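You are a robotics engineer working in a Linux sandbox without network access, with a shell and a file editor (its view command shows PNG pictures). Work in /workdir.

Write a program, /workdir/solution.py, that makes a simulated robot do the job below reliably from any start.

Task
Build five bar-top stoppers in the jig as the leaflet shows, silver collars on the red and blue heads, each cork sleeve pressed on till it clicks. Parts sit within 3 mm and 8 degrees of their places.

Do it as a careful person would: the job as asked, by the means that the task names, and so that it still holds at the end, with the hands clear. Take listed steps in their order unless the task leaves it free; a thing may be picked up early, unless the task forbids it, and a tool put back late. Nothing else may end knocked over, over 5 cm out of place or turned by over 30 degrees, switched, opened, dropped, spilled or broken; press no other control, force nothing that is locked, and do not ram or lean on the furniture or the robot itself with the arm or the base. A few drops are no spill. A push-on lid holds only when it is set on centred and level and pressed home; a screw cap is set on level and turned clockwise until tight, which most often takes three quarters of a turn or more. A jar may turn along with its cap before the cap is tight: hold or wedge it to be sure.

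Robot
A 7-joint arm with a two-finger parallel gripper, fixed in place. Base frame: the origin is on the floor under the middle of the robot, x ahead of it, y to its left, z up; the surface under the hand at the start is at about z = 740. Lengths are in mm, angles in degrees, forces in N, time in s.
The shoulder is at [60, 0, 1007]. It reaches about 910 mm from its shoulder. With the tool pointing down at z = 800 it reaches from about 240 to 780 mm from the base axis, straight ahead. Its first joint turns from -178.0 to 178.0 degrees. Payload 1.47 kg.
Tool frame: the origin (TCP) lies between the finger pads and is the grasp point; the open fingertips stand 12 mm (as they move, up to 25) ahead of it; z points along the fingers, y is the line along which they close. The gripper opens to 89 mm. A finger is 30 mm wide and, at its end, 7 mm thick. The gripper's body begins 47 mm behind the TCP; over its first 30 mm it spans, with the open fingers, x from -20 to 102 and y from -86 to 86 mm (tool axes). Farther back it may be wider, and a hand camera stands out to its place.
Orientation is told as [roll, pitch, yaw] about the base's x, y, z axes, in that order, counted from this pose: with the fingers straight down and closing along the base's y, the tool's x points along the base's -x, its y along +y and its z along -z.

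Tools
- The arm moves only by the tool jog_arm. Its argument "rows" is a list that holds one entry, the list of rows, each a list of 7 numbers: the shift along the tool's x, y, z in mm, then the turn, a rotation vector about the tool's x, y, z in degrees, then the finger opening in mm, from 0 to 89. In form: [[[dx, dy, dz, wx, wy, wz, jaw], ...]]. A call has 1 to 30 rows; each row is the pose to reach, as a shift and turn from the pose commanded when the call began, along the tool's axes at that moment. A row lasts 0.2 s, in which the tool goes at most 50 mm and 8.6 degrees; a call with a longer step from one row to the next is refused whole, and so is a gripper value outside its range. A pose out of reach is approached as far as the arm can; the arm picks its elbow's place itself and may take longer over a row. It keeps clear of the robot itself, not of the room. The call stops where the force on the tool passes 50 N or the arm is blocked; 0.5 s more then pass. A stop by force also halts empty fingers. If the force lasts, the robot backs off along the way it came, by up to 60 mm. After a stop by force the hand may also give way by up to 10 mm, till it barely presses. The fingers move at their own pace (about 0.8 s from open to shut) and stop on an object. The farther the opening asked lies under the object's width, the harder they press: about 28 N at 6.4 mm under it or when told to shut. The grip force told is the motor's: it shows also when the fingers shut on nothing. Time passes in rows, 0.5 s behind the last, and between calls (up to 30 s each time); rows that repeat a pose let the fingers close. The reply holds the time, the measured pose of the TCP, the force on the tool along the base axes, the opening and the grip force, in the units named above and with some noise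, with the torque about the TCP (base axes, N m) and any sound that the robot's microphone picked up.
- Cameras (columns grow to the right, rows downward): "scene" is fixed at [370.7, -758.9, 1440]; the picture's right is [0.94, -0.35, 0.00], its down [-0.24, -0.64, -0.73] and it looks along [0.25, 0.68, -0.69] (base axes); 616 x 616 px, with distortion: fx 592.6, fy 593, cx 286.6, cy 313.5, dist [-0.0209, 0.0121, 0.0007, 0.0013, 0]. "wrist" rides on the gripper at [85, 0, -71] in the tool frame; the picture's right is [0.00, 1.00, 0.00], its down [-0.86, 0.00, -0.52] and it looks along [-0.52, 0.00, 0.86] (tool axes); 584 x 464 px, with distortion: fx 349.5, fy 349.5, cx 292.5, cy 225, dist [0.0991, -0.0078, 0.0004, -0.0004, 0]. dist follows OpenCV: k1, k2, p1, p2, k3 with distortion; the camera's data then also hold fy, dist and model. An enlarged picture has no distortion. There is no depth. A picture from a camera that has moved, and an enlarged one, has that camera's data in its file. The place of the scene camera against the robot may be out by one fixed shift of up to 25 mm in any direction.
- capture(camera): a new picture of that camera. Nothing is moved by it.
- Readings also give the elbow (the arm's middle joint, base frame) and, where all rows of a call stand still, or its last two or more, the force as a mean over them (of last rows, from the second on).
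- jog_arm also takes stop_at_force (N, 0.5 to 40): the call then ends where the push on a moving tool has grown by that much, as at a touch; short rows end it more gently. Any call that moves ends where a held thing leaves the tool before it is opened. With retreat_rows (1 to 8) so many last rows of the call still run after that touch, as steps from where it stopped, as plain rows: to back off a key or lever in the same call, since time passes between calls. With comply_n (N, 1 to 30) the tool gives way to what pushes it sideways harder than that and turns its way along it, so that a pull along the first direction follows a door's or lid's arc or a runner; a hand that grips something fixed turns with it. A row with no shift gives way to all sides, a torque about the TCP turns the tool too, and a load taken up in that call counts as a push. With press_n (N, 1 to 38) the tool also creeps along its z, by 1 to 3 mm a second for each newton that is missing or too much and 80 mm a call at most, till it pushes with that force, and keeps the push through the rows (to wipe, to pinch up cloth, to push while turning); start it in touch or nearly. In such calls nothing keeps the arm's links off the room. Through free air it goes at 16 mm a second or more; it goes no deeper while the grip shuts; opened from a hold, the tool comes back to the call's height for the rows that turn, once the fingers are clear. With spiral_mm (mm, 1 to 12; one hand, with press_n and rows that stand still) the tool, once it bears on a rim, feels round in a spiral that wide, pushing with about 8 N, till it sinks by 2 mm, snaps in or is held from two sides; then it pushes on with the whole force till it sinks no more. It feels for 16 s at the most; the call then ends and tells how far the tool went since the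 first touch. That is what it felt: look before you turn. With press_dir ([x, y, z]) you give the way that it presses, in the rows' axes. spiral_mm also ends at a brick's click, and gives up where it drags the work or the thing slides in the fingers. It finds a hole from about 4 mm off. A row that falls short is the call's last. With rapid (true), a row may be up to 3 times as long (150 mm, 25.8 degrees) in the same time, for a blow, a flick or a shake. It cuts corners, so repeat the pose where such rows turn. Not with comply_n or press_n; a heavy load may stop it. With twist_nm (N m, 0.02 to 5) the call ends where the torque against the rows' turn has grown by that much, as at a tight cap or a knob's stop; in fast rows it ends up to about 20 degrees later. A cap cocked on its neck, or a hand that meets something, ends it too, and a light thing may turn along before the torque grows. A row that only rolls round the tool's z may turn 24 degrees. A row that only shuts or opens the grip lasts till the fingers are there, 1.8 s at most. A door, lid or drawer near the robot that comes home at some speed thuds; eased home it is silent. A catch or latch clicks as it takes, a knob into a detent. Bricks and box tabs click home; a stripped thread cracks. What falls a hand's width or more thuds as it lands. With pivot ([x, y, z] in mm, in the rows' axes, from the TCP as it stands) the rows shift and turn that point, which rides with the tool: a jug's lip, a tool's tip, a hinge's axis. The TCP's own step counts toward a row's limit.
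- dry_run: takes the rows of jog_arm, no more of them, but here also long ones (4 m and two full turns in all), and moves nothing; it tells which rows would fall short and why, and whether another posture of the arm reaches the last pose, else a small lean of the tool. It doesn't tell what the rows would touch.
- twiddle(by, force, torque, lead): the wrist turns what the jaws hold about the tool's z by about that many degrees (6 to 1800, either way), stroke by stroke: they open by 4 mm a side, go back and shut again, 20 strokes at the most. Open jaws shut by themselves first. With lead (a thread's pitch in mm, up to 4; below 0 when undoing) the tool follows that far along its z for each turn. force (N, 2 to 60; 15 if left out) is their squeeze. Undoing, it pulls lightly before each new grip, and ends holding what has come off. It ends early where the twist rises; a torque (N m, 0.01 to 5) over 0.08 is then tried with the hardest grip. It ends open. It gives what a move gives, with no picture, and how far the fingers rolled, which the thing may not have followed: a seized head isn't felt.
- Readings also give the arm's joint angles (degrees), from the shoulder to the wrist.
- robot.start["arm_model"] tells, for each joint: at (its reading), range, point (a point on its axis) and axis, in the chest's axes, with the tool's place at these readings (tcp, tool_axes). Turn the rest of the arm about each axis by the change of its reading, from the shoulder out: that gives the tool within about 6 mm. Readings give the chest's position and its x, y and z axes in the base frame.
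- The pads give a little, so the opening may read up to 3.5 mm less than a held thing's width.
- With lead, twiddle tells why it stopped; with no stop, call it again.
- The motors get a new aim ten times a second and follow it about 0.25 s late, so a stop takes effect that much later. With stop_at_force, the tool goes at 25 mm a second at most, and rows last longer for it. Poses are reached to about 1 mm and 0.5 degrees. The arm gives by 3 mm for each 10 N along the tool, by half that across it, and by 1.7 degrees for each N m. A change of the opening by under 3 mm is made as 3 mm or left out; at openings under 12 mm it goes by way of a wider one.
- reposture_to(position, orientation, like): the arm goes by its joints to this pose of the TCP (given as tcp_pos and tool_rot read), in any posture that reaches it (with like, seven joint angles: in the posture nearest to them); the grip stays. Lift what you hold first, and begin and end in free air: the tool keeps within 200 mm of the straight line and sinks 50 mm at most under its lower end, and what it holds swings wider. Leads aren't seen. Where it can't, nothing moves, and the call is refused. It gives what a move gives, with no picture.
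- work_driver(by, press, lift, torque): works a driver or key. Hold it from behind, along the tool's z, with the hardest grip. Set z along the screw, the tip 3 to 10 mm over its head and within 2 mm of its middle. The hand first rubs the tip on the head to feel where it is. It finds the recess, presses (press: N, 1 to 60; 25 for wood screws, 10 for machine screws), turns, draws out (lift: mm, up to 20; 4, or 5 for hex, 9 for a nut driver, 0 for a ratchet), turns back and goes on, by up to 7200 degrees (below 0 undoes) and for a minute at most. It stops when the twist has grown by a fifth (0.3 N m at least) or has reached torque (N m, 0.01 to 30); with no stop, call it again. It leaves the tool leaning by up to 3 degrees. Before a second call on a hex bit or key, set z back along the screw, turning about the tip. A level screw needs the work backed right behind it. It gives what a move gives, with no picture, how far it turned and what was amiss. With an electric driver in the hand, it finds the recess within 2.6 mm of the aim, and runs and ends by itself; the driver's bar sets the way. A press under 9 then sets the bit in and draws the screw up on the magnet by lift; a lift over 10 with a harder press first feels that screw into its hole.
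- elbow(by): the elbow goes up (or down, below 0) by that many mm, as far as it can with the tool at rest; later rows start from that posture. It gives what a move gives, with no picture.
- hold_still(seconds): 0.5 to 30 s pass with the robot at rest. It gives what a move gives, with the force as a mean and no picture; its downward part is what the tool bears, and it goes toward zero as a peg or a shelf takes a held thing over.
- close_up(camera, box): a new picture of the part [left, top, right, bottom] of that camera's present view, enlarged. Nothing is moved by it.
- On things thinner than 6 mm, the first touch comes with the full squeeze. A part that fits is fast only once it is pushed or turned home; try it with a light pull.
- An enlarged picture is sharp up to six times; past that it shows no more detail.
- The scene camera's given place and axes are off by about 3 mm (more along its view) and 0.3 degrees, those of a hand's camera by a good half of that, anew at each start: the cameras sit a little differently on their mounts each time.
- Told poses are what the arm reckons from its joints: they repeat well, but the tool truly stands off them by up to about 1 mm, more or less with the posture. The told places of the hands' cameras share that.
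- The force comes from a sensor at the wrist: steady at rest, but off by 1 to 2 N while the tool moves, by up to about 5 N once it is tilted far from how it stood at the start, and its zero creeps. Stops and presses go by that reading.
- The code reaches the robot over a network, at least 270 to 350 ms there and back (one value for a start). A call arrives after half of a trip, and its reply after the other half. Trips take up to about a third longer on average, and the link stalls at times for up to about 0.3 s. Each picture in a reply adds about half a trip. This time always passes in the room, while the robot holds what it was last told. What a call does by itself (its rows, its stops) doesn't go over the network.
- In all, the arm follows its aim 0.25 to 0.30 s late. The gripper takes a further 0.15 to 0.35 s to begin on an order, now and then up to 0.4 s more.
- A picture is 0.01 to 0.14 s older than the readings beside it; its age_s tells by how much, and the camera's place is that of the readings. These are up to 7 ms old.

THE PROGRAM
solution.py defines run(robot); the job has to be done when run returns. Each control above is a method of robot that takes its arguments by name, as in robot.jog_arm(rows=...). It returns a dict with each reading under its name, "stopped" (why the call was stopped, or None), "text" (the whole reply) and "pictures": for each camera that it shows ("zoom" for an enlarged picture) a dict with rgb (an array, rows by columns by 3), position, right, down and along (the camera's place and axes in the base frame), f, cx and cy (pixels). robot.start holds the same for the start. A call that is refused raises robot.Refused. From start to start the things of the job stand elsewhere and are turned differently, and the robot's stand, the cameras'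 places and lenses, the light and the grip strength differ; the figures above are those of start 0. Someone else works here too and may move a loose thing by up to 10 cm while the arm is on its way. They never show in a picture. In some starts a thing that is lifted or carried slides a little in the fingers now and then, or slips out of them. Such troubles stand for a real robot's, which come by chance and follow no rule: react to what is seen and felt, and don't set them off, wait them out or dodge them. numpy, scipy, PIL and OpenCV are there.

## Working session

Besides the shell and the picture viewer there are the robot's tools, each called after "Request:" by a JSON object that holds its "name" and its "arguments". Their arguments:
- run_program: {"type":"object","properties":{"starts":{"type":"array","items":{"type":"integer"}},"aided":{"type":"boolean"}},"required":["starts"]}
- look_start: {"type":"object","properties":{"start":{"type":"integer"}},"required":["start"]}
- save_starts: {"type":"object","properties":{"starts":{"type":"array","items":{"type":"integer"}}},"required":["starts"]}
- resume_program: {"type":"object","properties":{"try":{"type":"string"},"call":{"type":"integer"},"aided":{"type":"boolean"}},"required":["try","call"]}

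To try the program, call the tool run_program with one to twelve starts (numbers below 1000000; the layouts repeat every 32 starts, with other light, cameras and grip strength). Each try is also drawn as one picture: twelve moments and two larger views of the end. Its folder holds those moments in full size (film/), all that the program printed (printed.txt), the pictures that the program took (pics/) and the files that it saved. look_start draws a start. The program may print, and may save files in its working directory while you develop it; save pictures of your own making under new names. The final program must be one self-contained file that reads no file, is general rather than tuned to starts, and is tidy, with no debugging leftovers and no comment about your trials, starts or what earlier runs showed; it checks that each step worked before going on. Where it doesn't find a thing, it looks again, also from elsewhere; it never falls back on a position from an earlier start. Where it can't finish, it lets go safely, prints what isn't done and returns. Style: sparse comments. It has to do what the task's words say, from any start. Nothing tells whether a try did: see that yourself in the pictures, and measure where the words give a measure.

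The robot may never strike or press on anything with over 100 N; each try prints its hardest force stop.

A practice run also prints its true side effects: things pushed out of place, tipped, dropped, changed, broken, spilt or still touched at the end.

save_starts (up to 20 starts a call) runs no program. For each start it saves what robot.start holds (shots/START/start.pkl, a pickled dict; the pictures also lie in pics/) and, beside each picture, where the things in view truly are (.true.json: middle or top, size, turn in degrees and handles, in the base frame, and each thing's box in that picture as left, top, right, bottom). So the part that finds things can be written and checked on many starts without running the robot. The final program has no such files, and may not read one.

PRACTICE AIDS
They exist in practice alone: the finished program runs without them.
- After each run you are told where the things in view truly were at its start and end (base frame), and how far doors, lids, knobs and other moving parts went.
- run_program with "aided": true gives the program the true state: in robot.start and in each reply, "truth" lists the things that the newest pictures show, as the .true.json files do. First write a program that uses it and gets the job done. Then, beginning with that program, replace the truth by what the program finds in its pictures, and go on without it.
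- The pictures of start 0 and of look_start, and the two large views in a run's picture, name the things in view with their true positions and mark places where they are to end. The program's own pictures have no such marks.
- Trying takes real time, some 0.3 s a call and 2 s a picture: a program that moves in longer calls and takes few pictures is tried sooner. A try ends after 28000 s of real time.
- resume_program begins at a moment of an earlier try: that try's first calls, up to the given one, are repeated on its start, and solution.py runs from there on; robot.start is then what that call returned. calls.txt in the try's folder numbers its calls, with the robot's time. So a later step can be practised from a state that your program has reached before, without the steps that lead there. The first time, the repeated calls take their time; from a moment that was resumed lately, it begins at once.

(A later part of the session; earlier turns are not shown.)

View /workdir/tmp/a.png

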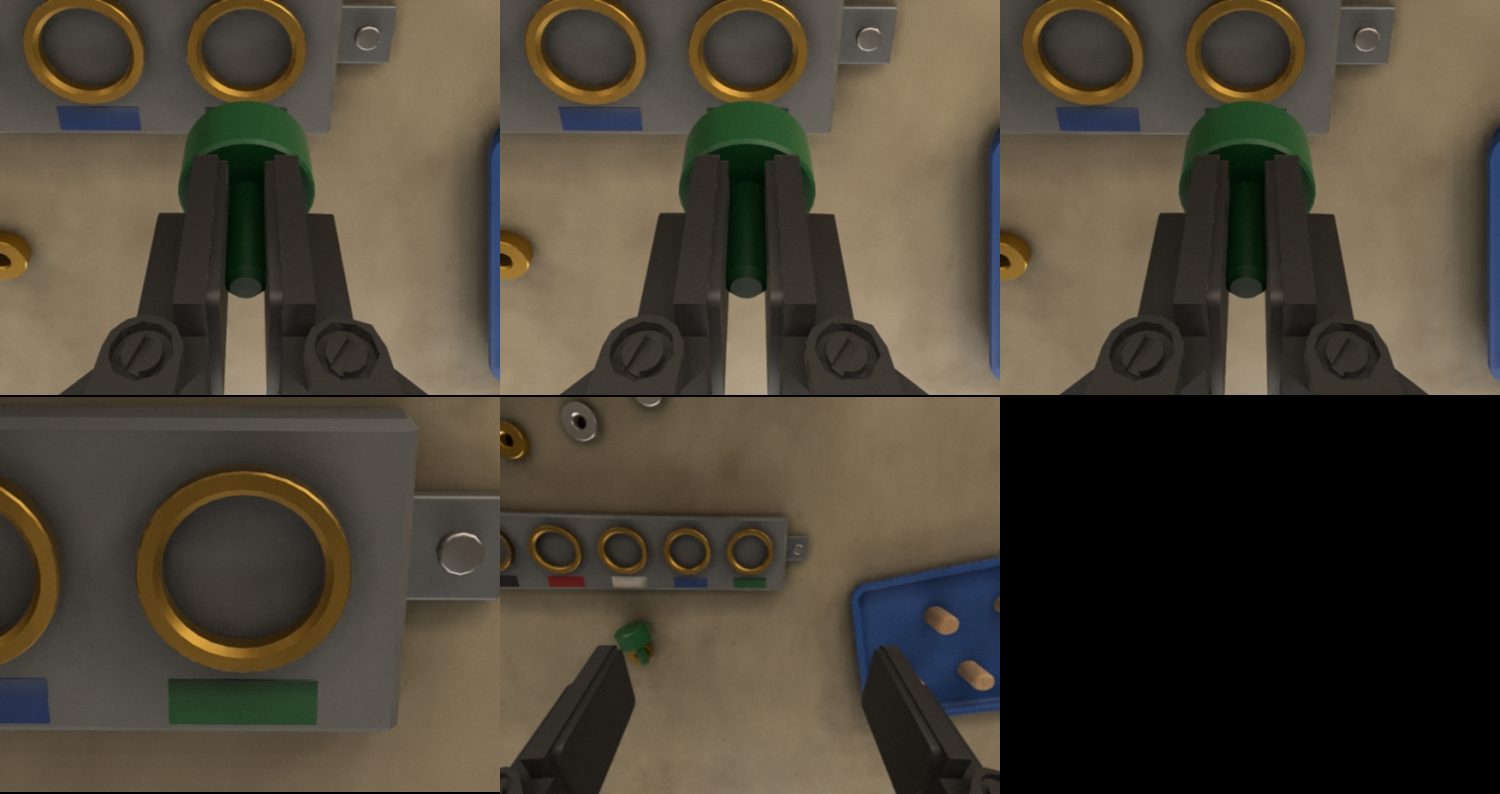

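```bash
cd /workdir && cat src/p1_vision.py
```

```text
"""Builds five bar-top stoppers in the jig: heads first, then collars, then cork sleeves."""
from dataclasses import dataclass, replace
from functools import cached_property

import cv2
import numpy as np
from scipy.optimize import least_squares, linear_sum_assignment
from scipy.spatial.transform import Rotation

UP = np.array([0., 0., 1.])
SHOULDER = np.array([60., 0., 1007.])
TOOL_DOWN = np.diag([-1., 1., -1.])
BINS = 12


def unit(v):
    return v / np.maximum(np.linalg.norm(v, axis=-1, keepdims=True), 1e-9)


def turn(vector):
    return Rotation.from_rotvec(vector, degrees=True).as_matrix()


def heading(degrees):
    return np.array([np.cos(np.radians(degrees)), np.sin(np.radians(degrees)), 0.])


def bearing(v):
    return np.degrees(np.arctan2(v[1], v[0]))


def wrap(degrees):
    return (degrees + 180) % 360 - 180


def flat(v):
    return np.linalg.norm(np.asarray(v)[..., :2], axis=-1)


def angle(a, b):
    return np.degrees(np.arccos(np.clip(a @ b, -1, 1)))


class Shape:
    """A turned part, given by its closed (radius, height) profile."""

    def __init__(self, *profile):
        self.profile = np.array(profile, float)
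        self.side = np.roll(self.profile, -1, 0) - self.profile
        self.normal = unit(self.side[:, ::-1] * [1, -1])
        self.radius, self.height = self.profile.max(0)
        solid = np.zeros((600, 240), np.uint8)
        cv2.fillPoly(solid, [np.round((self.profile + [0, 1]) * 160).astype(np.int32)], 1, shift=4)
        self.solid = cv2.erode(solid, np.ones((3, 3), np.uint8)).astype(bool)

    def hides(self, points, eye):
        q = points[:, None] + unit(eye - points)[:, None] * np.arange(0.8, 50, 0.8)[:, None]
        rows = np.clip(np.round(q[..., 2] * 10 + 10), 0, 599).astype(int)
        cols = np.clip(np.round(np.hypot(q[..., 0], q[..., 1]) * 10), 0, 239).astype(int)
        return self.solid[rows, cols].any(1)

    def facing(self, i, r, z, a, eye):
        return self.normal[i, 0] * (eye[0] * np.cos(a) + eye[1] * np.sin(a) - r) + self.normal[i, 1] * (eye[2] - z) > 0

    def edges(self, eye, gap):
        """Visible edge points, their tangents, and which of them are outline rather than crease."""
        rows = []
        for i, (r, z) in enumerate(self.profile):
            if r > 0:
                a = np.linspace(0, 2 * np.pi, max(8, int(2 * np.pi * r / gap)), endpoint=False)
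                before, after = self.facing(i - 1, r, z, a, eye), self.facing(i, r, z, a, eye)
                c, s, o = np.cos(a), np.sin(a), np.zeros_like(a)
                rows.append(np.stack([r * c, r * s, o + z, -s, c, o, before ^ after], 1)[before | after])
            count = int(np.linalg.norm(self.side[i]) / gap)
            if self.normal[i, 0] > 0.1 and count:
                graze = (r - self.normal[i, 1] * (eye[2] - z) / self.normal[i, 0]) / max(flat(eye), 1e-6)
                if abs(graze) < 1:
                    rr, zz = (self.profile[i] + np.outer((np.arange(count) + 0.5) / count, self.side[i])).T
                    dr, dz = np.outer(unit(self.side[i]), np.ones(count))
                    for a in np.arctan2(eye[1], eye[0]) + np.arccos(graze) * np.array([-1, 1]):
                        c, s = np.cos(a), np.sin(a)
                        rows.append(np.stack([rr * c, rr * s, zz, dr * c, dr * s, dz, np.ones(count)], 1))
        rows = np.concatenate(rows)
        rows = rows[~self.hides(rows[:, :3], eye)]
        return rows[:, :3], rows[:, 3:6], rows[:, 6] > 0

    def skin(self, eye):
        """Points on the broad faces that are well turned to the eye."""
        a = np.linspace(0, 2 * np.pi, 24, endpoint=False)
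        rows = []
        for i in np.flatnonzero((np.linalg.norm(self.side, axis=1) > 2.5) & (self.normal[:, 0] > -0.1)):
            for t in (0.3, 0.5, 0.7):
                r, z = self.profile[i] + t * self.side[i]
                nr, nz = self.normal[i]
                points = np.stack([r * np.cos(a), r * np.sin(a), z + 0 * a], 1)
                normals = np.stack([nr * np.cos(a), nr * np.sin(a), nz + 0 * a], 1)
                rows.append(points[(normals * unit(eye - points)).sum(1) > 0.5])
        points = np.concatenate(rows)
        return points[~self.hides(points, eye)]


SHAPES = {
    'nest': Shape((16.45, 0), (21.5, 0), (21.5, 5.6), (21.1, 6), (18, 6), (16.45, 4.5)),
    'head': Shape((0, 0), (15.2, 0), (16, 0.8), (16, 17.2), (15.2, 18), (4.5, 18), (4.5, 42.5), (3, 44), (0, 44)),
    'collar': Shape((5.8, 0), (12.6, 0), (13, 0.4), (13, 7.6), (12.6, 8), (5.8, 8), (4.8, 7), (4.8, 1)),
    'sleeve': Shape((0, 0), (10, 0), (10, 22), (8.1, 25), (0, 25)),
}


@dataclass(eq=False)
class Part:
    """pos is the middle of the part's foot, axis points to its top."""
    kind: str
    pos: np.ndarray
    axis: np.ndarray = None
    colour: str = None
    support: float = 0.

    def __post_init__(self):
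        self.pos = np.array(self.pos, float)
        self.axis = UP if self.axis is None else unit(np.array(self.axis, float))

    @property
    def shape(self):
        return SHAPES[self.kind]

    @property
    def middle(self):
        return self.pos + self.axis * self.shape.height / 2

    @property
    def frame(self):
        x = unit(np.cross([0, 1, 0] if abs(self.axis[1]) < 0.9 else [1, 0, 0], self.axis))
        return np.stack([x, np.cross(self.axis, x), self.axis], 1)

    def moved(self, shift, rotation=np.eye(3)):
        """The part turned about its middle and shifted."""
        axis = rotation @ self.axis
        return replace(self, pos=self.middle + shift - axis * self.shape.height / 2, axis=axis)

    def hides(self, points, eye):
        frame = self.frame
        return self.shape.hides((points - self.pos) @ frame, (eye - self.pos) @ frame)


def tip_length(opening):
    return np.interp(opening, [0, 15, 25, 35, 45, 60, 75, 89], [24.4, 25, 24.8, 24.4, 23.4, 20.7, 17, 12.1])


def hand_boxes(opening):
    """Fingers, links and body as (low corner, high corner) in the tool frame."""
    tip, y = tip_length(opening), opening / 2
    half = [([-15.5, y, tip - 52], [15.5, y + 7.5, tip]),
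            ([-9, y, tip - 60], [9, y + 14, tip - 14]),
            ([-16, y, -47], [16, y + 24, tip - 40])]
    other = [([low[0], -high[1], low[2]], [high[0], -low[1], high[2]]) for low, high in half]
    return np.array(half + other + [([-22, -86, -80], [22, 86, -47])], float)


class View:
    """A picture with its camera. mount corrects the camera's told place: (shift, turn) in its own axes."""

    def __init__(self, picture, mount=np.zeros(6), hand=None):
        self.picture, self.mount, self.hand = picture, mount, hand
        self.rgb = np.asarray(picture['rgb'], np.float32)[..., :3]
        self.size = np.array(self.rgb.shape[1::-1])
        told = np.array([picture['right'], picture['down'], picture['along']], float)
        self.eye = np.array(picture['position'], float) + mount[:3] @ told
        self.axes = turn(mount[3:]).T @ told
        self.f = np.array([picture['f'], picture.get('fy', picture['f'])], float)
        self.centre = np.array([picture['cx'], picture['cy']], float)
        self.dist = np.array(picture.get('dist', np.zeros(5)), float)
        self.smooth = cv2.GaussianBlur(self.rgb, (0, 0), 0.8)

    def shrunk(self, k):
        if k > 0.8:
            return self
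        size = np.round(self.size * k).astype(int)
        (fx, fy), (cx, cy) = self.f * size / self.size, (self.centre + 0.5) * size / self.size - 0.5
        rgb = cv2.resize(self.rgb, tuple(size), interpolation=cv2.INTER_AREA)
        return View({**self.picture, 'rgb': rgb, 'f': fx, 'fy': fy, 'cx': cx, 'cy': cy}, self.mount, self.hand)

    def distort(self, q):
        k1, k2, p1, p2, k3 = self.dist
        x, y = q[..., 0], q[..., 1]
        r = np.minimum(x * x + y * y, 3)
        gain = 1 + r * (k1 + r * (k2 + r * k3))
        return np.stack([x * gain + 2 * p1 * x * y + p2 * (r + 2 * x * x),
                         y * gain + 2 * p2 * x * y + p1 * (r + 2 * y * y)], -1)

    def project(self, points):
        q = (points - self.eye) @ self.axes.T
        return self.distort(q[..., :2] / np.maximum(q[..., 2:], 1)) * self.f + self.centre

    def ray(self, pixel):
        seen = (np.asarray(pixel, float) - self.centre) / self.f
        q = seen
        for _ in range(8):
            q = q + seen - self.distort(q)
        return unit(np.append(q, 1) @ self.axes)

    def meet(self, pixel, point, normal=UP):
        ray = self.ray(pixel)
        return self.eye + ray * ((point - self.eye) @ normal) / (ray @ normal)

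    def scale(self, point):
        """Pixels per mm at that point."""
        return self.f[0] / max((point - self.eye) @ self.axes[2], 1)

    def sample(self, pixels):
        pixels = np.atleast_2d(pixels).astype(np.float32)
        grid = pixels if pixels.ndim == 3 else pixels[None]
        values = cv2.remap(self.smooth, grid[..., 0], grid[..., 1], cv2.INTER_LINEAR, borderMode=cv2.BORDER_REPLICATE)
        return values if pixels.ndim == 3 else values[0]

    def shows(self, points):
        """Which points lie in the picture and not behind the fingers."""
        pixels = self.project(points)
        seen = ((pixels > 2) & (pixels < self.size - 3)).all(1)
        if self.hand is not None:
            tcp, rot, opening = self.hand
            eye = (self.eye - tcp) @ rot
            way = (points - tcp) @ rot - eye
            cuts = (hand_boxes(opening)[:, :, None] - eye) / np.where(np.abs(way) < 1e-6, 1e-6, way)
            enter, leave = cuts.min(1).max(-1), cuts.max(1).min(-1)
            seen &= ~((enter < leave) & (enter > 0) & (enter < 0.98)).any(0)
        return seen

    @cached_property
    def slopes(self):
        """Relative colour gradient along each of BINS directions."""
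        level = cv2.GaussianBlur(self.rgb.mean(2), (0, 0), 2) + 20
        gx, gy = (cv2.Sobel(self.smooth, cv2.CV_32F, *order, scale=1 / 8) for order in ((1, 0), (0, 1)))
        return np.array([np.linalg.norm(gx * np.float32(np.cos(a)) + gy * np.float32(np.sin(a)), axis=2) / level
                         for a in np.arange(BINS) * np.pi / BINS])

    @cached_property
    def responses(self):
        """For each direction, how surely an edge of that normal lies at each pixel (0 to 1)."""
        steepest = self.slopes.max(0) + 1e-6
        sure = steepest ** 2 / (steepest ** 2 + 0.04 ** 2)
        ridge = np.minimum(1.15 * steepest / cv2.dilate(steepest, np.ones((3, 3), np.uint8)), 1)
        return (self.slopes / steepest) ** 6 * (sure * ridge)

    def model(self, part, others=(), masked=True):
        """The part's edge points, their pixels and normals, and the outline flags."""
        frame = part.frame
        gap = max(1.2, 2.5 / self.scale(part.middle))
        points, tangents, outline = part.shape.edges((self.eye - part.pos) @ frame, gap)
        points, tangents = points @ frame.T + part.pos, tangents @ frame.T
        keep = self.shows(points) if masked else np.ones(len(points), bool)
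        for other in others:
            keep &= ~other.hides(points, self.eye)
        points, tangents = points[keep], tangents[keep]
        pixels = self.project(points)
        normals = unit(self.project(points + 0.1 * tangents) - pixels)[:, ::-1] * [-1, 1]
        return points, pixels, normals, outline[keep]

    def shift_scores(self, part, reach, others=(), masked=True):
        """How well the part's edges match at each pixel shift up to reach."""
        _, pixels, normals, outline = self.model(part, others, masked)
        scores = np.zeros((2 * reach + 1, 2 * reach + 1), np.float32)
        weights = np.where(outline, 1, 0.25)
        bins = np.round(np.arctan2(normals[:, 1], normals[:, 0]) / np.pi * BINS).astype(int) % BINS
        width, height = self.size.tolist()
        for (u, v), k, weight in zip((np.round(pixels).astype(int) - reach).tolist(), bins, weights.tolist()):
            u0, v0, u1, v1 = max(u, 0), max(v, 0), min(u + 2 * reach + 1, width), min(v + 2 * reach + 1, height)
            if u0 < u1 and v0 < v1:
                scores[v0 - v:v1 - v, u0 - u:u1 - u] += weight * self.responses[k, v0:v1, u0:u1]
        return scores / max(weights.sum(), 1)

    def nearest_edges(self, pixels, normals, span):
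        """Offset along each normal of the likeliest edge within span pixels, and its strength (0 to 1)."""
        steps = np.arange(-int(2 * span) - 4, int(2 * span) + 5) / 2
        values = self.sample(pixels[:, None] + normals[:, None] * steps[:, None])
        slope = np.linalg.norm(values[:, 2:] - values[:, :-2], axis=2)
        left, mid, right = slope[:, :-2], slope[:, 1:-1], slope[:, 2:]
        relative = mid / (values[:, 2:-2].mean(2) + 20)
        strength = relative ** 2 / (relative ** 2 + 0.04 ** 2) * ((mid >= left) & (mid > right))
        liking = strength * relative ** 0.3 * np.exp(-(steps[2:-2] / span) ** 2)
        at = np.arange(len(pixels)), liking.argmax(1)
        finer = 0.25 * (left - right)[at] / np.minimum((left - 2 * mid + right)[at], -1e-6)
        return steps[2:-2][at[1]] + np.clip(finer, -0.5, 0.5), strength[at]

    def fit(self, part, freedom, others=(), spans=(1.5, 1.2, 0.9, 0.6, 0.45, 0.35)):
        """Pulls the part onto the picture's edges. freedom has one row (shift, turn) for each way it may move."""
        total = np.zeros(len(freedom))
        scale = self.scale(part.middle)
        for span in spans:
            points, pixels, normals, outline = self.model(part, others)
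            if len(points) < 12:
                return replace(part, support=0.)
            offsets, strength = self.nearest_edges(pixels, normals, max(span * scale, 1.5))
            moves = freedom[:, None, :3] + np.cross(np.radians(freedom[:, None, 3:]), points - part.middle)
            jacobian = ((self.project(points + 0.01 * moves) - pixels) * normals).sum(2).T * 100
            noise = max(0.25 * span * scale, 0.4)
            step = np.zeros(len(freedom))
            for _ in range(5):
                weights = strength * np.where(outline, 1, 0.5) / (noise ** 2 + (offsets - jacobian @ step) ** 2) / 4
                step = np.linalg.solve(jacobian.T * weights @ jacobian + np.eye(len(step)),
                                       jacobian.T @ (weights * offsets) - total)
            total += step
            part = part.moved(step @ freedom[:, :3], turn(step @ freedom[:, 3:]))
        return replace(part, support=self.support(part, others))

    def support(self, part, others=()):
        """The share of the part's outline that the picture bears out."""
        points, pixels, normals, outline = self.model(part, others)
        if outline.sum() < max(8, 0.55 * self.model(part, others, masked=False)[3].sum()):
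            return 0.
        leeway = max(0.45 * self.scale(part.middle), 0.9)
        offsets, strength = self.nearest_edges(pixels[outline], normals[outline], 1.5 * leeway)
        return float(np.mean(strength * np.exp(-0.5 * (offsets / leeway) ** 2)))

    def colours(self, part, others=()):
        frame = part.frame
        points = part.shape.skin((self.eye - part.pos) @ frame) @ frame.T + part.pos
        keep = self.shows(points)
        for other in others:
            keep &= ~other.hides(points, self.eye)
        return self.sample(self.project(points[keep])) if keep.any() else np.zeros((1, 3))

    def scan(self, poses, least=0.45, tile=56):
        """Finds parts all over the picture; each pose gives a kind, an axis and the height of its middle."""
        small = self.shrunk(1.1 * (self.eye[2] - poses[0].middle[2]) / self.f[0])
        found = []
        for v in range(tile // 2, small.size[1] + tile // 2, tile):
            for u in range(tile // 2, small.size[0] + tile // 2, tile):
                if small.ray((u, v))[2] > -0.45:
                    continue
                for pose in poses:
                    part = pose.moved(small.meet((u, v), pose.middle) - pose.middle)
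                    scores = small.shift_scores(part, tile // 2, masked=False)
                    peaks = (scores > least) & (scores == cv2.dilate(scores, np.ones((9, 9), np.uint8)))
                    for row, col in np.argwhere(peaks):
                        place = small.meet((u + col - tile // 2, v + row - tile // 2), pose.middle)
                        found.append(replace(pose.moved(place - pose.middle), support=scores[row, col]))
        return found


def freedom(shifts=(), turns=()):
    """Rows for View.fit: likely shifts (mm) and turns (degrees)."""
    return np.array([[*s, 0, 0, 0] for s in shifts] + [[0, 0, 0, *t] for t in turns], float)


def strongest(parts, apart):
    kept = []
    for part in sorted(parts, key=lambda p: -p.support):
        if all(flat(part.middle - other.middle) > apart for other in kept):
            kept.append(part)
    return kept
```

```bash
cd /workdir && cat src/p2_arm.py && cat src/dev.py && cat build.sh
```

```text
def attitude(yaw, tilt=0.):
    """The hand with its camera toward yaw, the fingertips swung by tilt toward the camera's side."""
    return turn([0, 0, yaw + 180]) @ turn([0, tilt, 0]) @ TOOL_DOWN


def azimuth(point):
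    return bearing(point - SHOULDER)


def reachable(tcp, rot):
    arm = tcp - 247 * rot[:, 2] - SHOULDER
    along = arm @ rot[:, 2]
    stretch = np.hypot(np.linalg.norm(arm - along * rot[:, 2]) - 76, along)
    return 270 < stretch < 638 and abs(wrap(bearing(np.cross(UP, rot[:, 1])) - azimuth(tcp))) < 125


class Lost(Exception):
    """The held part has left the fingers."""


class Arm:
    def __init__(self, robot):
        self.robot = robot
        self.mount = np.zeros(6)
        self.read(robot.start)
        self.aim, self.aim_rot, self.jaw = self.pos, self.rot, 89.
        self.start_view, self.start_pose = View(robot.start['pictures']['wrist']), (self.pos, self.rot)
        self.width = None

    def read(self, reply):
        self.pos = np.array(reply['tcp_pos'], float)
        self.rot = Rotation.from_euler('xyz', reply['tool_rot'], degrees=True).as_matrix() @ TOOL_DOWN
        self.opening, self.force = reply['opening'], np.array(reply['force'], float)
        self.clicked = 'click' in reply['text'].lower()
        self.stopped = reply['stopped']

    def row(self, pos, rot):
        rotation = Rotation.from_matrix(self.aim_rot.T @ rot).as_rotvec(degrees=True)
        return [*((pos - self.aim) @ self.aim_rot).tolist(), *rotation.tolist(), float(self.jaw)]

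    def go(self, pos=None, rot=None, jaw=None, step=36., rest=1, **options):
        """A straight move. Returns whether it ran to its end; raises Lost if the held part is gone."""
        pos = self.aim if pos is None else np.array(pos, float)
        rot = self.aim_rot if rot is None else rot
        self.jaw = self.jaw if jaw is None else jaw
        start, start_rot = self.aim, self.aim_rot
        rotation = Rotation.from_matrix(rot @ start_rot.T).as_rotvec(degrees=True)
        count = int(np.ceil(max(np.linalg.norm(pos - start) / step, np.linalg.norm(rotation) / 7.5, 1)))
        shares = np.ones(count) if options or count < 2 else np.r_[0.4, np.ones(count - 1), 0.4]
        shares = np.r_[np.cumsum(shares) / shares.sum(), np.ones(rest)]
        for first in range(0, len(shares), 30):
            poses = [(start + s * (pos - start), turn(s * rotation) @ start_rot) for s in shares[first:first + 30]]
            self.read(self.robot.jog_arm(rows=[[self.row(*pose) for pose in poses]], **options))
            self.settle(*poses[-1])
            if self.width is not None and self.opening < self.width - 4.5:
                self.width = None
                raise Lost
            if self.stopped:
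                break
        return not self.stopped

    def settle(self, pos, rot):
        """Keeps the record of the commanded pose true to the readings."""
        slip = Rotation.from_matrix(self.rot @ rot.T).as_rotvec(degrees=True)
        share = 1 if self.stopped or np.linalg.norm(self.pos - pos) > 1.5 or np.linalg.norm(slip) > 0.8 else 0.4
        self.aim, self.aim_rot = pos + share * (self.pos - pos), turn(share * slip) @ rot

    def feel(self, pos, force, step=4.):
        """A slow move that ends at a touch. Returns whether it got through untouched."""
        return self.go(pos, step=step, rest=1, stop_at_force=force)

    def set_jaw(self, jaw):
        self.go(jaw=jaw, rest=2)

    def unwind(self, pos, rot):
        """Goes there in the posture with the elbow up and the wrist in the middle of its range."""
        orientation = Rotation.from_matrix(rot @ TOOL_DOWN).as_euler('xyz', degrees=True).tolist()
        try:
            self.read(self.robot.reposture_to(position=pos.tolist(), orientation=orientation,
                                              like=[float(azimuth(pos)), 0, 0, 105, 0, 55, 0]))
            self.settle(pos, rot)
        except self.robot.Refused:
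            self.go(pos, rot)

    def view(self, picture):
        told = np.array([picture['right'], picture['down'], picture['along']], float)
        pos, rot = self.start_pose
        now = told.T @ self.start_view.axes @ rot
        tcp = np.array(picture['position'], float) - now @ rot.T @ (self.start_view.eye - pos)
        return View(picture, self.mount, (tcp, now, self.opening))

    def look(self):
        return self.view(self.robot.capture(camera='wrist')['pictures']['wrist'])

    def zoom(self, point, radius):
        """An enlarged picture of everything within radius of the point."""
        pos, rot = self.start_pose
        point = pos + rot @ self.rot.T @ (point - self.pos)
        size = self.start_view.size
        half = np.minimum(radius * self.start_view.scale(point) * size / size.min(), size / 2)
        centre = np.clip(self.start_view.project(point), half, size - half)
        box = np.round(np.r_[centre - half, centre + half]).astype(int).tolist()
        return self.view(self.robot.close_up(camera='wrist', box=box)['pictures']['zoom'])


# ---- development trace ----
import time as _time
np.set_printoptions(precision=2, suppress=True, linewidth=220)
_N = [0]
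class _Spy:
    def __init__(s, r): s._r = r; s.start = r.start; s.Refused = r.Refused
    def __getattr__(s, name):
        def call(**kw):
            r = getattr(s._r, name)(**kw); _N[0] += 1
            if 'tcp_pos' in r:
                extra = {k: v for k, v in kw.items() if k not in ('rows', 'position', 'orientation', 'like')}
                known = ('stopped', 'text', 't', 'tcp_pos', 'tool_rot', 'force', 'wrist_torque', 'opening', 'grip_force', 'joint angles', 'elbow', "joints allow a turn about the tool's z of", 'chest position', 'chest axes', 'truth', 'pictures')
                _LOG.write(f"  [{_N[0]}] t{r['t']} {name[:4]} {extra or ''} p{r['tcp_pos']} r{r['tool_rot']} F{r['force']} o{r['opening']} g{r['grip_force']} j{np.round(r['joint angles']).astype(int).tolist()} {(r['stopped'] or '')[:110]} {({k: v for k, v in r.items() if k not in known}) or ''}\n")
            else: _LOG.write(f"  [{_N[0]}] {name} {r['text'][:150] if name == 'dry_run' else ''}\n")
            return r
        return call
def _show(x):
    if isinstance(x, Part): return f"<{x.kind} {x.colour} {x.pos} ax{x.axis} s{x.support:.2f}>"
    if isinstance(x, Nest): return f"<nest {x.colour} {x.pos}>"
    if isinstance(x, View): return 'view'
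    if isinstance(x, np.ndarray) and x.shape == (3, 3): return f"<yaw {bearing(np.cross(UP, x[:, 1])):.0f} tilt {np.degrees(np.arcsin(x[2, 0])):.1f}>"
    if isinstance(x, (tuple, list)): return '(' + ', '.join(map(_show, x)) + ')'
    return str(x).replace('\n', '')
def _trace(name):
    f = getattr(Job, name, None)
    if f is None: return
    def g(self, *a, **k):
        try: r = f(self, *a, **k)
        except Exception as e:
            _LOG.write(f"{name} {_show(a)} !! {e!r}\n"); raise
        _LOG.write(f"{name} {_show(a)} -> {_show(r)}\n")
        if name == 'set_up': _LOG.write(f"mount {self.arm.mount} grey {self.grey} nests {_show(self.nests)}\nloose {_show(self.loose)}\n")
        return r
    setattr(Job, name, g)
for _n in 'set_up locate plan_grasp grasp in_hand seat_pose check insert press add inspect put_down plan_put_down stand_up'.split(): _trace(_n)
_match = Job.match
def _m(self, view, part, *a, **k):
    r = _match(self, view, part, *a, **k)
    if part.kind != 'nest': _LOG.write(f"    match@{_N[0]} {_show(r)} d{r.pos - part.pos}\n")
    return r
Job.match = _m
_run = run
def run(robot):
    global _LOG
    _LOG = open('trace.txt', 'w', buffering=1)
    _run(_Spy(robot))
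#!/bin/bash
cd /workdir; cat src/p1_vision.py src/p2_arm.py src/p3_job.py "$@" > solution.py; python3 -c "import solution"
```

```bash
cd /workdir && cat src/p3_job.py
```

```text
STEPS = ('head', 'collar', 'sleeve')
HEAD_COLOURS = ('black', 'red', 'white', 'blue', 'green')
SILVER_ON = ('red', 'blue')
PITCH, PLATE, TRAY = 58., 14., 4.
# Heights above the nest's floor: where each part comes to rest, and where it first meets its seat.
SEAT = {'head': 0., 'collar': 18., 'sleeve': 26.}
ENTRY = {'head': 6., 'collar': 44., 'sleeve': 44.}
# Width at the grip, height of the grip on the part, and how far below that the fingers may reach.
GRIP = {'head': (9., 31., 11.), 'collar': (26., 4., 2.9), 'sleeve': (20., 13., 8.)}
CRUISE = 80.
OPEN = 89.


class Stuck(Exception):
    """The job can't go on."""


def tint(rgb, grey):
    """Redness, blueness and lightness against the jig's grey plate."""
    c = np.log((rgb + 4) / (grey + 4))
    return np.stack([c[..., 0] - c[..., 1], c[..., 2] - c[..., 1], c.max(-1)], -1)


def colour_of(kind, samples, grey):
    """The colour that most of the samples have, among those in which that kind comes."""
    red, blue, light = tint(samples, grey).T
    neutral = (np.abs(red) < 0.16) & (np.abs(blue) < 0.2)
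    tests = {'head': {'red': red > 0.45, 'green': (red < -0.25) & (blue < -0.1), 'blue': (red < -0.1) & (blue > 0.25),
                      'white': neutral & (light > 0.55), 'black': neutral & (light < 0.25)},
             'collar': {'gold': (blue < -0.45) & (red > 0.05), 'silver': neutral & (light > -0.1)},
             'sleeve': {'cork': (blue < -0.2) & (blue > -0.55) & (red > 0.09) & (red < 0.35)}}[kind]
    name = max(tests, key=lambda n: tests[n].mean())
    return name if tests[name].mean() > 0.6 else None


def swing(a, b):
    """The least rotation that takes direction a to b."""
    return turn(unit(np.cross(a, b)) * angle(a, b))


def lowest(rot, opening):
    """How far the lowest finger corner is below the TCP."""
    return -min(rot[2] @ [x, y, tip_length(opening)] for x in (-15, 15) for y in (-opening / 2, opening / 2))


@dataclass(eq=False)
class Nest:
    pos: np.ndarray
    colour: str
    stack: list

    @property
    def ring(self):
        return Part('nest', self.pos)

    def needs(self, kind):
        return {'head': self.colour, 'collar': 'silver' if self.colour in SILVER_ON else 'gold', 'sleeve': 'cork'}[kind]

    def seat(self, kind):
        """Where the part belongs: in the nest, or on the stem as it stands."""
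        base = self.stack[0].pos if self.stack and kind != 'head' else self.pos
        return Part(kind, [*base[:2], self.pos[2] + SEAT[kind]], colour=self.needs(kind))


class Job:
    def __init__(self, robot):
        self.arm = Arm(robot)
        self.table = 740.
        scene = View(robot.start['pictures']['scene'])
        self.centre = scene.meet(scene.centre, UP * self.table)
        self.back = heading(azimuth(self.centre))
        self.nests, self.loose = [], []
        self.grey = None

    # Moving about

    def behind(self, point):
        return (point - self.centre) @ self.back

    def cruise(self, pos, rot, jaw=None):
        """Goes there over the parts, and keeps in front of what stands behind the jig."""
        arm = self.arm
        rise = pos[2] - lowest(rot, arm.opening) - arm.aim[2] + lowest(arm.aim_rot, arm.opening)
        need = self.table + CRUISE - arm.aim[2] + lowest(arm.aim_rot, arm.opening)
        if need > 3:
            arm.go(arm.aim + UP * max(need, min(rise, need + 40)), step=20, rest=0)
        if flat(pos - arm.aim) > 60:
            if self.behind(arm.aim) > 80 and self.behind(pos) < 1e9:
                arm.go(arm.aim - self.back * (self.behind(arm.aim) - 70), rest=0)
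            if self.behind(pos) > 80:
                arm.go(pos - self.back * (self.behind(pos) - 70), rot, jaw, rest=0)
        if not arm.go(pos, rot, jaw, rest=2):
            raise Stuck(f'the arm was stopped on its way: {arm.stopped}')

    def over(self, point, yaw=None, tilt=0., lift=0.):
        """A pose with the fingertips at cruising height over the point, tilted as far as need be."""
        yaw = azimuth(point) if yaw is None else yaw
        tilt = max(tilt, np.clip((self.behind(point) - 40) / 4, 0, 20))
        for tilt in np.arange(tilt, 41, 2.5):
            rot = attitude(yaw, tilt)
            tcp = point - 25 * rot[:, 2]
            tcp[2] = self.table + CRUISE + lift + lowest(rot, 25)
            if reachable(tcp, rot):
                return tcp, rot
        return None

    # Finding things

    def survey(self, offsets=(44, 22, 0, -22, -44), radius=555.):
        """Pictures from straight above, along an arc over the bench."""
        arm, middle = self.arm, azimuth(self.centre)
        side = 1 if wrap(azimuth(arm.pos) - middle) > 0 else -1
        for k, offset in enumerate(offsets):
            yaw = middle + side * offset
            pos = SHOULDER * [1, 1, 0] + radius * heading(yaw) + UP * (self.table + 300)
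            if k == 0 and arm.pos[2] < self.table + 200:
                inward = max(self.behind(arm.aim), 0) * self.back
                self.cruise(np.r_[(arm.aim - inward)[:2], self.table + 220], arm.aim_rot, OPEN)
            arm.unwind(pos, attitude(yaw, 31))
            yield arm.look()

    def find_jig(self, views):
        """Five rings in a row; returns their places."""
        rings = []
        for view in views:
            for ring in strongest(view.scan([Part('nest', UP * (self.table + PLATE))]), 20):
                rings.append(view.fit(ring, freedom(np.diag([3, 3, 2])), spans=(2, 1.2, 0.8)))
        places = np.array([ring.pos for ring in strongest(rings, 20) if ring.support > 0.55]).reshape(-1, 3)
        best, least = None, 5.
        for a in places:
            for b in places:
                if abs(flat(b - a) - 4 * PITCH) < 12:
                    row = np.linspace(a, b, 5)
                    miss = flat(row[:, None] - places).min(1).max()
                    if miss < least:
                        best, least = row, miss
        return best

    def set_jig(self, row):
        self.centre = row.mean(0)
        self.back = unit(np.cross(row[-1] - row[0], UP))
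        self.back *= np.sign(self.back @ (self.centre - SHOULDER))

    def calibrate(self, row):
        """Looks at the rings from several sides, and solves for their places and the camera's mount."""
        sights, views = [], []
        for turned, tilt in ((-60, 10), (0, 30), (60, 10), (0, 0)):
            pose = self.over(self.centre, bearing(self.back) + turned, tilt, lift=15)
            if pose is None:
                continue
            self.cruise(*pose, OPEN)
            views.append(self.arm.look())
            for k, place in enumerate(row):
                ring = self.match(views[-1], Part('nest', place), 7, freedom(np.diag([3, 3, 3])))
                if ring.support > 0.6:
                    sights.append((views[-1], k, views[-1].axes @ (ring.middle - views[-1].eye)))
        if len(sights) < 8:
            return None, views

        def places(x):
            return x[6:9] + np.outer(np.arange(5) - 2, x[9:12])

        def misses(x):
            out = [x[:3] / 2, x[3:6] / 0.3, [x[11] / 0.05]]
            for view, k, seen in sights:
                miss = turn(x[3:6]).T @ (view.axes @ (places(x)[k] + 3 * UP - view.eye) - x[:3]) - seen
                deep = miss @ unit(seen)
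                out += [(miss - deep * unit(seen)) / 0.2, [deep / 1.5]]
            return np.concatenate(out)

        x = least_squares(misses, np.r_[np.zeros(6), self.centre, (row[4] - row[0]) / 4], loss='soft_l1').x
        self.arm.mount = x[:6]
        return places(x), [View(view.picture, x[:6], view.hand) for view in views]

    def read_marks(self, row, views):
        """Gives each nest the colour of the mark beside it."""
        def median(place, offsets):
            points = place + offsets
            seen = [v.sample(v.project(points)) for v in views
                    if v.shows(points).all() and not Part('nest', place).hides(points, v.eye).any()]
            return np.median(np.concatenate(seen), 0) if seen else np.full(3, np.nan)

        along = np.cross(self.back, UP)
        patch = np.array([a * along + b * self.back for a in (-6, 0, 6) for b in (-1.5, 0, 1.5)])
        self.grey = np.nanmedian([median(place, patch) for place in row], 0)
        typical = {'black': (0, 0, -0.5), 'red': (1.2, 0, 0.6), 'white': (0, -0.05, 1.1), 'blue': (-0.45, 0.55, 0.4),
                   'green': (-0.8, -0.5, 0.3)}
        readings = []
        for side in (-1, 1):
            marks = tint(np.array([median(place, patch + side * 30 * self.back) for place in row]), self.grey)
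            cost = np.nan_to_num(np.linalg.norm(marks[:, None] - [typical[c] for c in HEAD_COLOURS], axis=2), nan=1.)
            order = linear_sum_assignment(cost)[1]
            readings.append((cost[np.arange(5), order].sum(), order.tolist()))
        cost, order = min(readings)
        if cost > 3:
            raise Stuck('the colour marks on the jig could not be read')
        self.nests = [Nest(place, HEAD_COLOURS[k], []) for place, k in zip(row, order)]

    def set_up(self):
        views = []
        for offsets, radius in (((44, 22, 0, -22, -44), 555), ((66, 33, 11, -11, -33, -66), 470)):
            views += self.survey(offsets, radius)
            row = self.find_jig(views)
            if row is not None:
                self.set_jig(row)
                row, close = self.calibrate(row)
            if row is not None:
                self.set_jig(row)
                self.table = self.centre[2] - PLATE
                self.read_marks(row, close)
                for view in views:
                    self.update(View(view.picture, self.arm.mount, view.hand))
                return
        raise Stuck('the jig was not found')

    def match(self, view, part, reach, free, others=()):
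        """Fits the part near where it is thought to be, within reach mm."""
        small = view.shrunk(2 / view.scale(part.middle))
        pixels = int(reach * small.scale(part.middle)) + 1
        scores = small.shift_scores(part, pixels, others)
        shift = np.array(np.unravel_index(scores.argmax(), scores.shape)[::-1]) - pixels
        place = small.meet(small.project(part.middle) + shift, part.middle)
        return view.fit(part.moved(place - part.middle), free, others)

    def built(self):
        return [part for nest in self.nests for part in nest.stack]

    def identify(self, view, guess, free):
        """The fitted part with its colour, or None if it is no loose part."""
        part = view.fit(guess, free, spans=(2, 1.3, 0.9, 0.6))
        part.colour = colour_of(part.kind, view.colours(part), self.grey)
        on_nest = any(flat(part.middle - nest.pos) < 22 for nest in self.nests)
        return part if part.support > 0.62 and part.colour and not on_nest else None

    def update(self, view):
        """Brings the list of loose parts up to date with a picture."""
        poses = [Part(kind, UP * (self.table + (0 if kind == 'collar' else TRAY))) for kind in STEPS]
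        guesses = view.scan(poses, least=0.42)
        found = [self.identify(view, guess, freedom(np.diag([3, 3, 2])))
                 for kind in STEPS for guess in strongest([g for g in guesses if g.kind == kind], 8)]
        found = strongest([part for part in found if part], 18)
        rim = np.array([heading(a) * 25 for a in range(0, 360, 45)])
        unseen = [part for part in self.loose if not view.shows(part.middle + rim).all()
                  and all(flat(part.middle - new.middle) > 18 for new in found)]
        self.loose = found + unseen

    def candidates(self, kind, colour, near):
        parts = [part for part in self.loose if (part.kind, part.colour) == (kind, colour)]
        return sorted(parts, key=lambda part: flat(part.middle - near) + 1500 * max(0.75 - part.support, 0))

    def locate(self, kind, colour, near):
        """Stops over such a part, and returns it with the picture in which it was just seen."""
        for sweep in range(3):
            for _ in range(6):
                parts = self.candidates(kind, colour, near)
                if not parts:
                    break
                pose = self.over(parts[0].middle)
                self.loose.remove(parts[0])
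                if pose is None:
                    continue
                self.cruise(*pose, OPEN)
                view = self.arm.look()
                self.update(view)
                near = parts[0].middle
                seen = self.candidates(kind, colour, near)
                if seen and flat(seen[0].middle - near) < 12:
                    return seen[0], view
            for view in self.survey(radius=555 - 70 * (sweep % 2)):
                self.update(view)
        raise Stuck(f'no {colour} {kind} was found')

    # Choosing how to hold the hand

    def obstacles(self, but=None):
        """Points on everything known to stand on the bench."""
        along = np.cross(self.back, UP)
        points = [self.centre + a * along + b * self.back - UP * z
                  for a in np.arange(-148, 149, 4.) for b in (-37, -20, 0, 15, 31) for z in (0, 6, 12)]
        circle = np.array([heading(a) for a in range(0, 360, 20)])
        points = [np.array(points)]
        for part in self.loose + self.built() + [nest.ring for nest in self.nests]:
            if part is not but:
                rims = np.concatenate([circle * r + UP * z for r, z in part.shape.profile]) @ part.frame.T + part.pos
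                points += [rims - UP * drop for drop in range(0, int(part.shape.height), 8)]
        return np.concatenate(points)

    def crowding(self, tcp, rot, opening, points):
        """A cost for how near the hand comes to the points, and the camera to what stands behind the jig."""
        near = (points[flat(points - tcp) < 190] - tcp) @ rot
        boxes = np.concatenate([hand_boxes(opening), [[[70, -18, -105], [116, 18, -62]]]])
        gaps = np.linalg.norm(np.maximum(np.maximum(boxes[:, :1] - near, near - boxes[:, 1:]), 0), axis=2)
        camera = tcp + rot @ [98, 0, -63]
        wall = np.clip((self.behind(camera) - 90) * 1.9, 12, 118)
        return 3 * max(6 - gaps.min(initial=99), 0) ** 2 + max(self.table + wall - camera[2], 0)

    def clutter(self, view, part, tcp, rot, opening):
        """The share of the fingers' landing places that shows edges of other things."""
        inner = part.shape.radius + 2
        grid = np.array([[x, side * y, tip_length(opening)] for x in np.arange(-17, 18, 1.) for side in (-1, 1)
                         for y in np.arange(inner, opening / 2 + 10, 1.)])
        points = grid @ rot.T + tcp
        points[:, 2] = part.middle[2] - part.shape.height / 2
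        outline = cv2.convexHull(np.round(view.model(part, masked=False)[1]).astype(np.int32))
        own = cv2.fillConvexPoly(np.zeros(view.rgb.shape[:2], np.uint8), outline, 1)
        own = cv2.dilate(own, np.ones((9, 9), np.uint8))
        u, v = np.clip(np.round(view.project(points)), 0, view.size - 1).astype(int).T
        return np.mean((view.slopes[:, v, u].max(0) > 0.035) & (own[v, u] == 0))

    def grip_pose(self, part, rot, width, height, room, offset):
        """The TCP that has the grip point between the pads, the fingers reaching room beyond it."""
        up = part.axis @ rot
        depth = (room - (15 + offset * np.sign(up[0])) * abs(up[0])) / -up[2]
        return part.pos + part.axis * height - rot @ [offset, 0, tip_length(width) - depth]

    def plan_grasp(self, part, view):
        width, height, room = GRIP[part.kind]
        points, plans = self.obstacles(part), []
        for turned in range(-90, 91, 10):
            for tilt in np.arange(0, 36, 2.5):
                rot = swing(UP, part.axis) @ attitude(azimuth(part.pos) + turned, tilt)
                tcp = self.grip_pose(part, rot, width, height, room, -min(0.4 * tilt, 9))
                if not (reachable(tcp, rot) and reachable(tcp + UP * CRUISE, rot)):
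                    continue
                for spare in (14, 7):
                    cost = abs(turned) / 30 + tilt / 2 + (14 - spare) / 2
                    if plans and cost > min(plan[0] for plan in plans):
                        continue
                    cost += self.crowding(tcp, rot, width + spare, points)
                    if part.kind != 'head':
                        cost += 300 * self.clutter(view, part, tcp, rot, width + spare)
                    plans.append((cost, tcp, rot, width + spare))
        return min(plans, key=lambda plan: plan[0])[1:] if plans else None

    # Handling

    def grasp(self, part, view):
        """Takes the part. Returns it in the tool's frame, or None if that didn't work."""
        arm = self.arm
        plan = self.plan_grasp(part, view)
        if plan is None:
            return None
        tcp, rot, opening = plan
        high = self.table + CRUISE + lowest(rot, opening)
        self.cruise(np.r_[tcp[:2], high], rot, opening)
        top = part.pos[2] + part.shape.height
        if not arm.feel(np.r_[tcp[:2], top + 10 + lowest(rot, opening)], 4, step=5):
            return None
        seen = self.match(arm.zoom(part.middle, 38), part, 9, freedom(np.diag([3, 3, 2])))
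        if seen.support < 0.5:
            return None
        if abs(seen.pos[2] - self.table) < 1.8:
            seen.pos[2] = self.table
        tcp = tcp + seen.pos - part.pos
        arm.go(np.r_[tcp[:2], arm.aim[2]], rot, rest=0)
        if not arm.feel(tcp, 3.5) and arm.pos[2] > tcp[2] + 1.5:
            return None
        width = GRIP[part.kind][0]
        arm.set_jaw(max(width - 8, 0))
        if not width - 4.5 < arm.opening < width + 1.5:
            arm.set_jaw(opening)
            return None
        arm.width = width
        self.loose.remove(part)
        return replace(seen, pos=(seen.pos - arm.pos) @ arm.rot, axis=seen.axis @ arm.rot)

    def in_hand(self, held):
        """Measures how the part sits between the fingers now."""
        arm = self.arm
        view = arm.zoom(arm.pos + arm.rot @ held.middle, held.shape.height / 2 + 24)
        tcp, rot, _ = view.hand
        part = replace(held, pos=tcp + rot @ held.pos, axis=rot @ held.axis)
        x, y, z = rot.T
        free = freedom([3 * x, 0.6 * y, 3 * z], [5 * y, 0.5 * x])
        best = self.match(view, part, 3, free)
        if best.support < 0.7:
            tries = [self.match(view, part.moved(slide * z, turn(lean * y)), 9, free)
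                     for lean in (-30, -15, 0, 15, 30) for slide in (-3, 3, 9)]
            best = max([best] + tries, key=lambda p: p.support)
        return replace(best, pos=(best.pos - tcp) @ rot, axis=best.axis @ rot) if best.support > 0.4 else held

    def seat_pose(self, held, nest):
        """The hand's pose with the held part upright in its place."""
        tilt = np.degrees(np.arctan2(held.axis[0], -held.axis[2]))
        goal, opening = nest.seat(held.kind), GRIP[held.kind][0] + 9
        points, plans = self.obstacles(), []
        points = points[flat(points - nest.pos) > 23]
        for turned in range(-90, 91, 15):
            rot = attitude(bearing(self.back) + turned, tilt)
            tcp = goal.pos - rot @ held.pos
            if reachable(tcp, rot) and reachable(tcp + 60 * UP, rot):
                plans.append((abs(turned) / 30 + self.crowding(tcp, rot, opening, points), tcp, rot))
        return min(plans, key=lambda plan: plan[0])[1:] if plans else None

    def insert(self, held, nest):
        arm, kind = self.arm, held.kind
        rise = self.table + CRUISE - nest.seat(kind).pos[2]
        tcp, rot = self.seat_pose(held, nest)
        arm.go(arm.aim + UP * (self.table + CRUISE - (arm.aim + arm.aim_rot @ held.pos)[2]), step=15, rest=0)
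        self.cruise(tcp + UP * rise, rot)
        for attempt in range(4):
            held = self.in_hand(held)
            tcp, rot = self.seat_pose(held, nest)
            arm.go(tcp + UP * (ENTRY[kind] - SEAT[kind] + 8), rot, step=15)
            arm.feel(tcp - UP * 1.0, 6, step=2)
            short = arm.pos[2] - tcp[2]
            if short < (ENTRY[kind] - SEAT[kind] - 4.5 if kind == 'sleeve' else 1.5):
                break
            arm.go(arm.aim + UP * (rise - short), step=10)
        if kind == 'sleeve':
            for _ in range(3):
                arm.go(tcp - UP * 14, step=1.5, stop_at_force=30, rest=1)
                if arm.clicked:
                    break
        self.let_go(GRIP[kind][0] + 9)

    def let_go(self, opening):
        self.arm.width = None
        self.arm.set_jaw(opening)

    def check(self, nest, kind):
        """Looks whether the part sits in its place; returns it if so."""
        goal = nest.seat(kind)
        self.cruise(*self.over(nest.pos, bearing(self.back), 10), OPEN)
        view = self.arm.zoom(goal.middle, 36)
        others = [nest.ring] + nest.stack
        part = self.match(view, goal, 4, freedom(np.diag([2, 2, 2]), [[2, 0, 0], [0, 2, 0]]), others)
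        right = colour_of(kind, view.colours(part, others), self.grey) == goal.colour
        good = part.support > 0.5 and np.linalg.norm(part.pos - goal.pos) < 2 and angle(part.axis, UP) < 5
        return part if right and good else None

    def add(self, nest, kind):
        for _ in range(5):
            part, view = self.locate(kind, nest.needs(kind), nest.pos)
            held = self.grasp(part, view)
            if held is None:
                continue
            self.insert(held, nest)
            part = self.check(nest, kind)
            if part:
                nest.stack.append(part)
                return
            raise Stuck('check failed')
        raise Stuck(f'the {kind} for the {nest.colour} stopper could not be fitted')


def run(robot):
    job = Job(robot)
    try:
        job.set_up()
        for kind in STEPS:
            for nest in job.nests:
                job.add(nest, kind)
    except (Stuck, Lost) as trouble:
        print('Not done:', repr(trouble))
    job.let_go(job.arm.opening + 9 if job.arm.opening < 80 else OPEN)
    job.arm.go(job.arm.aim + 100 * UP)
    job.arm.look()
```

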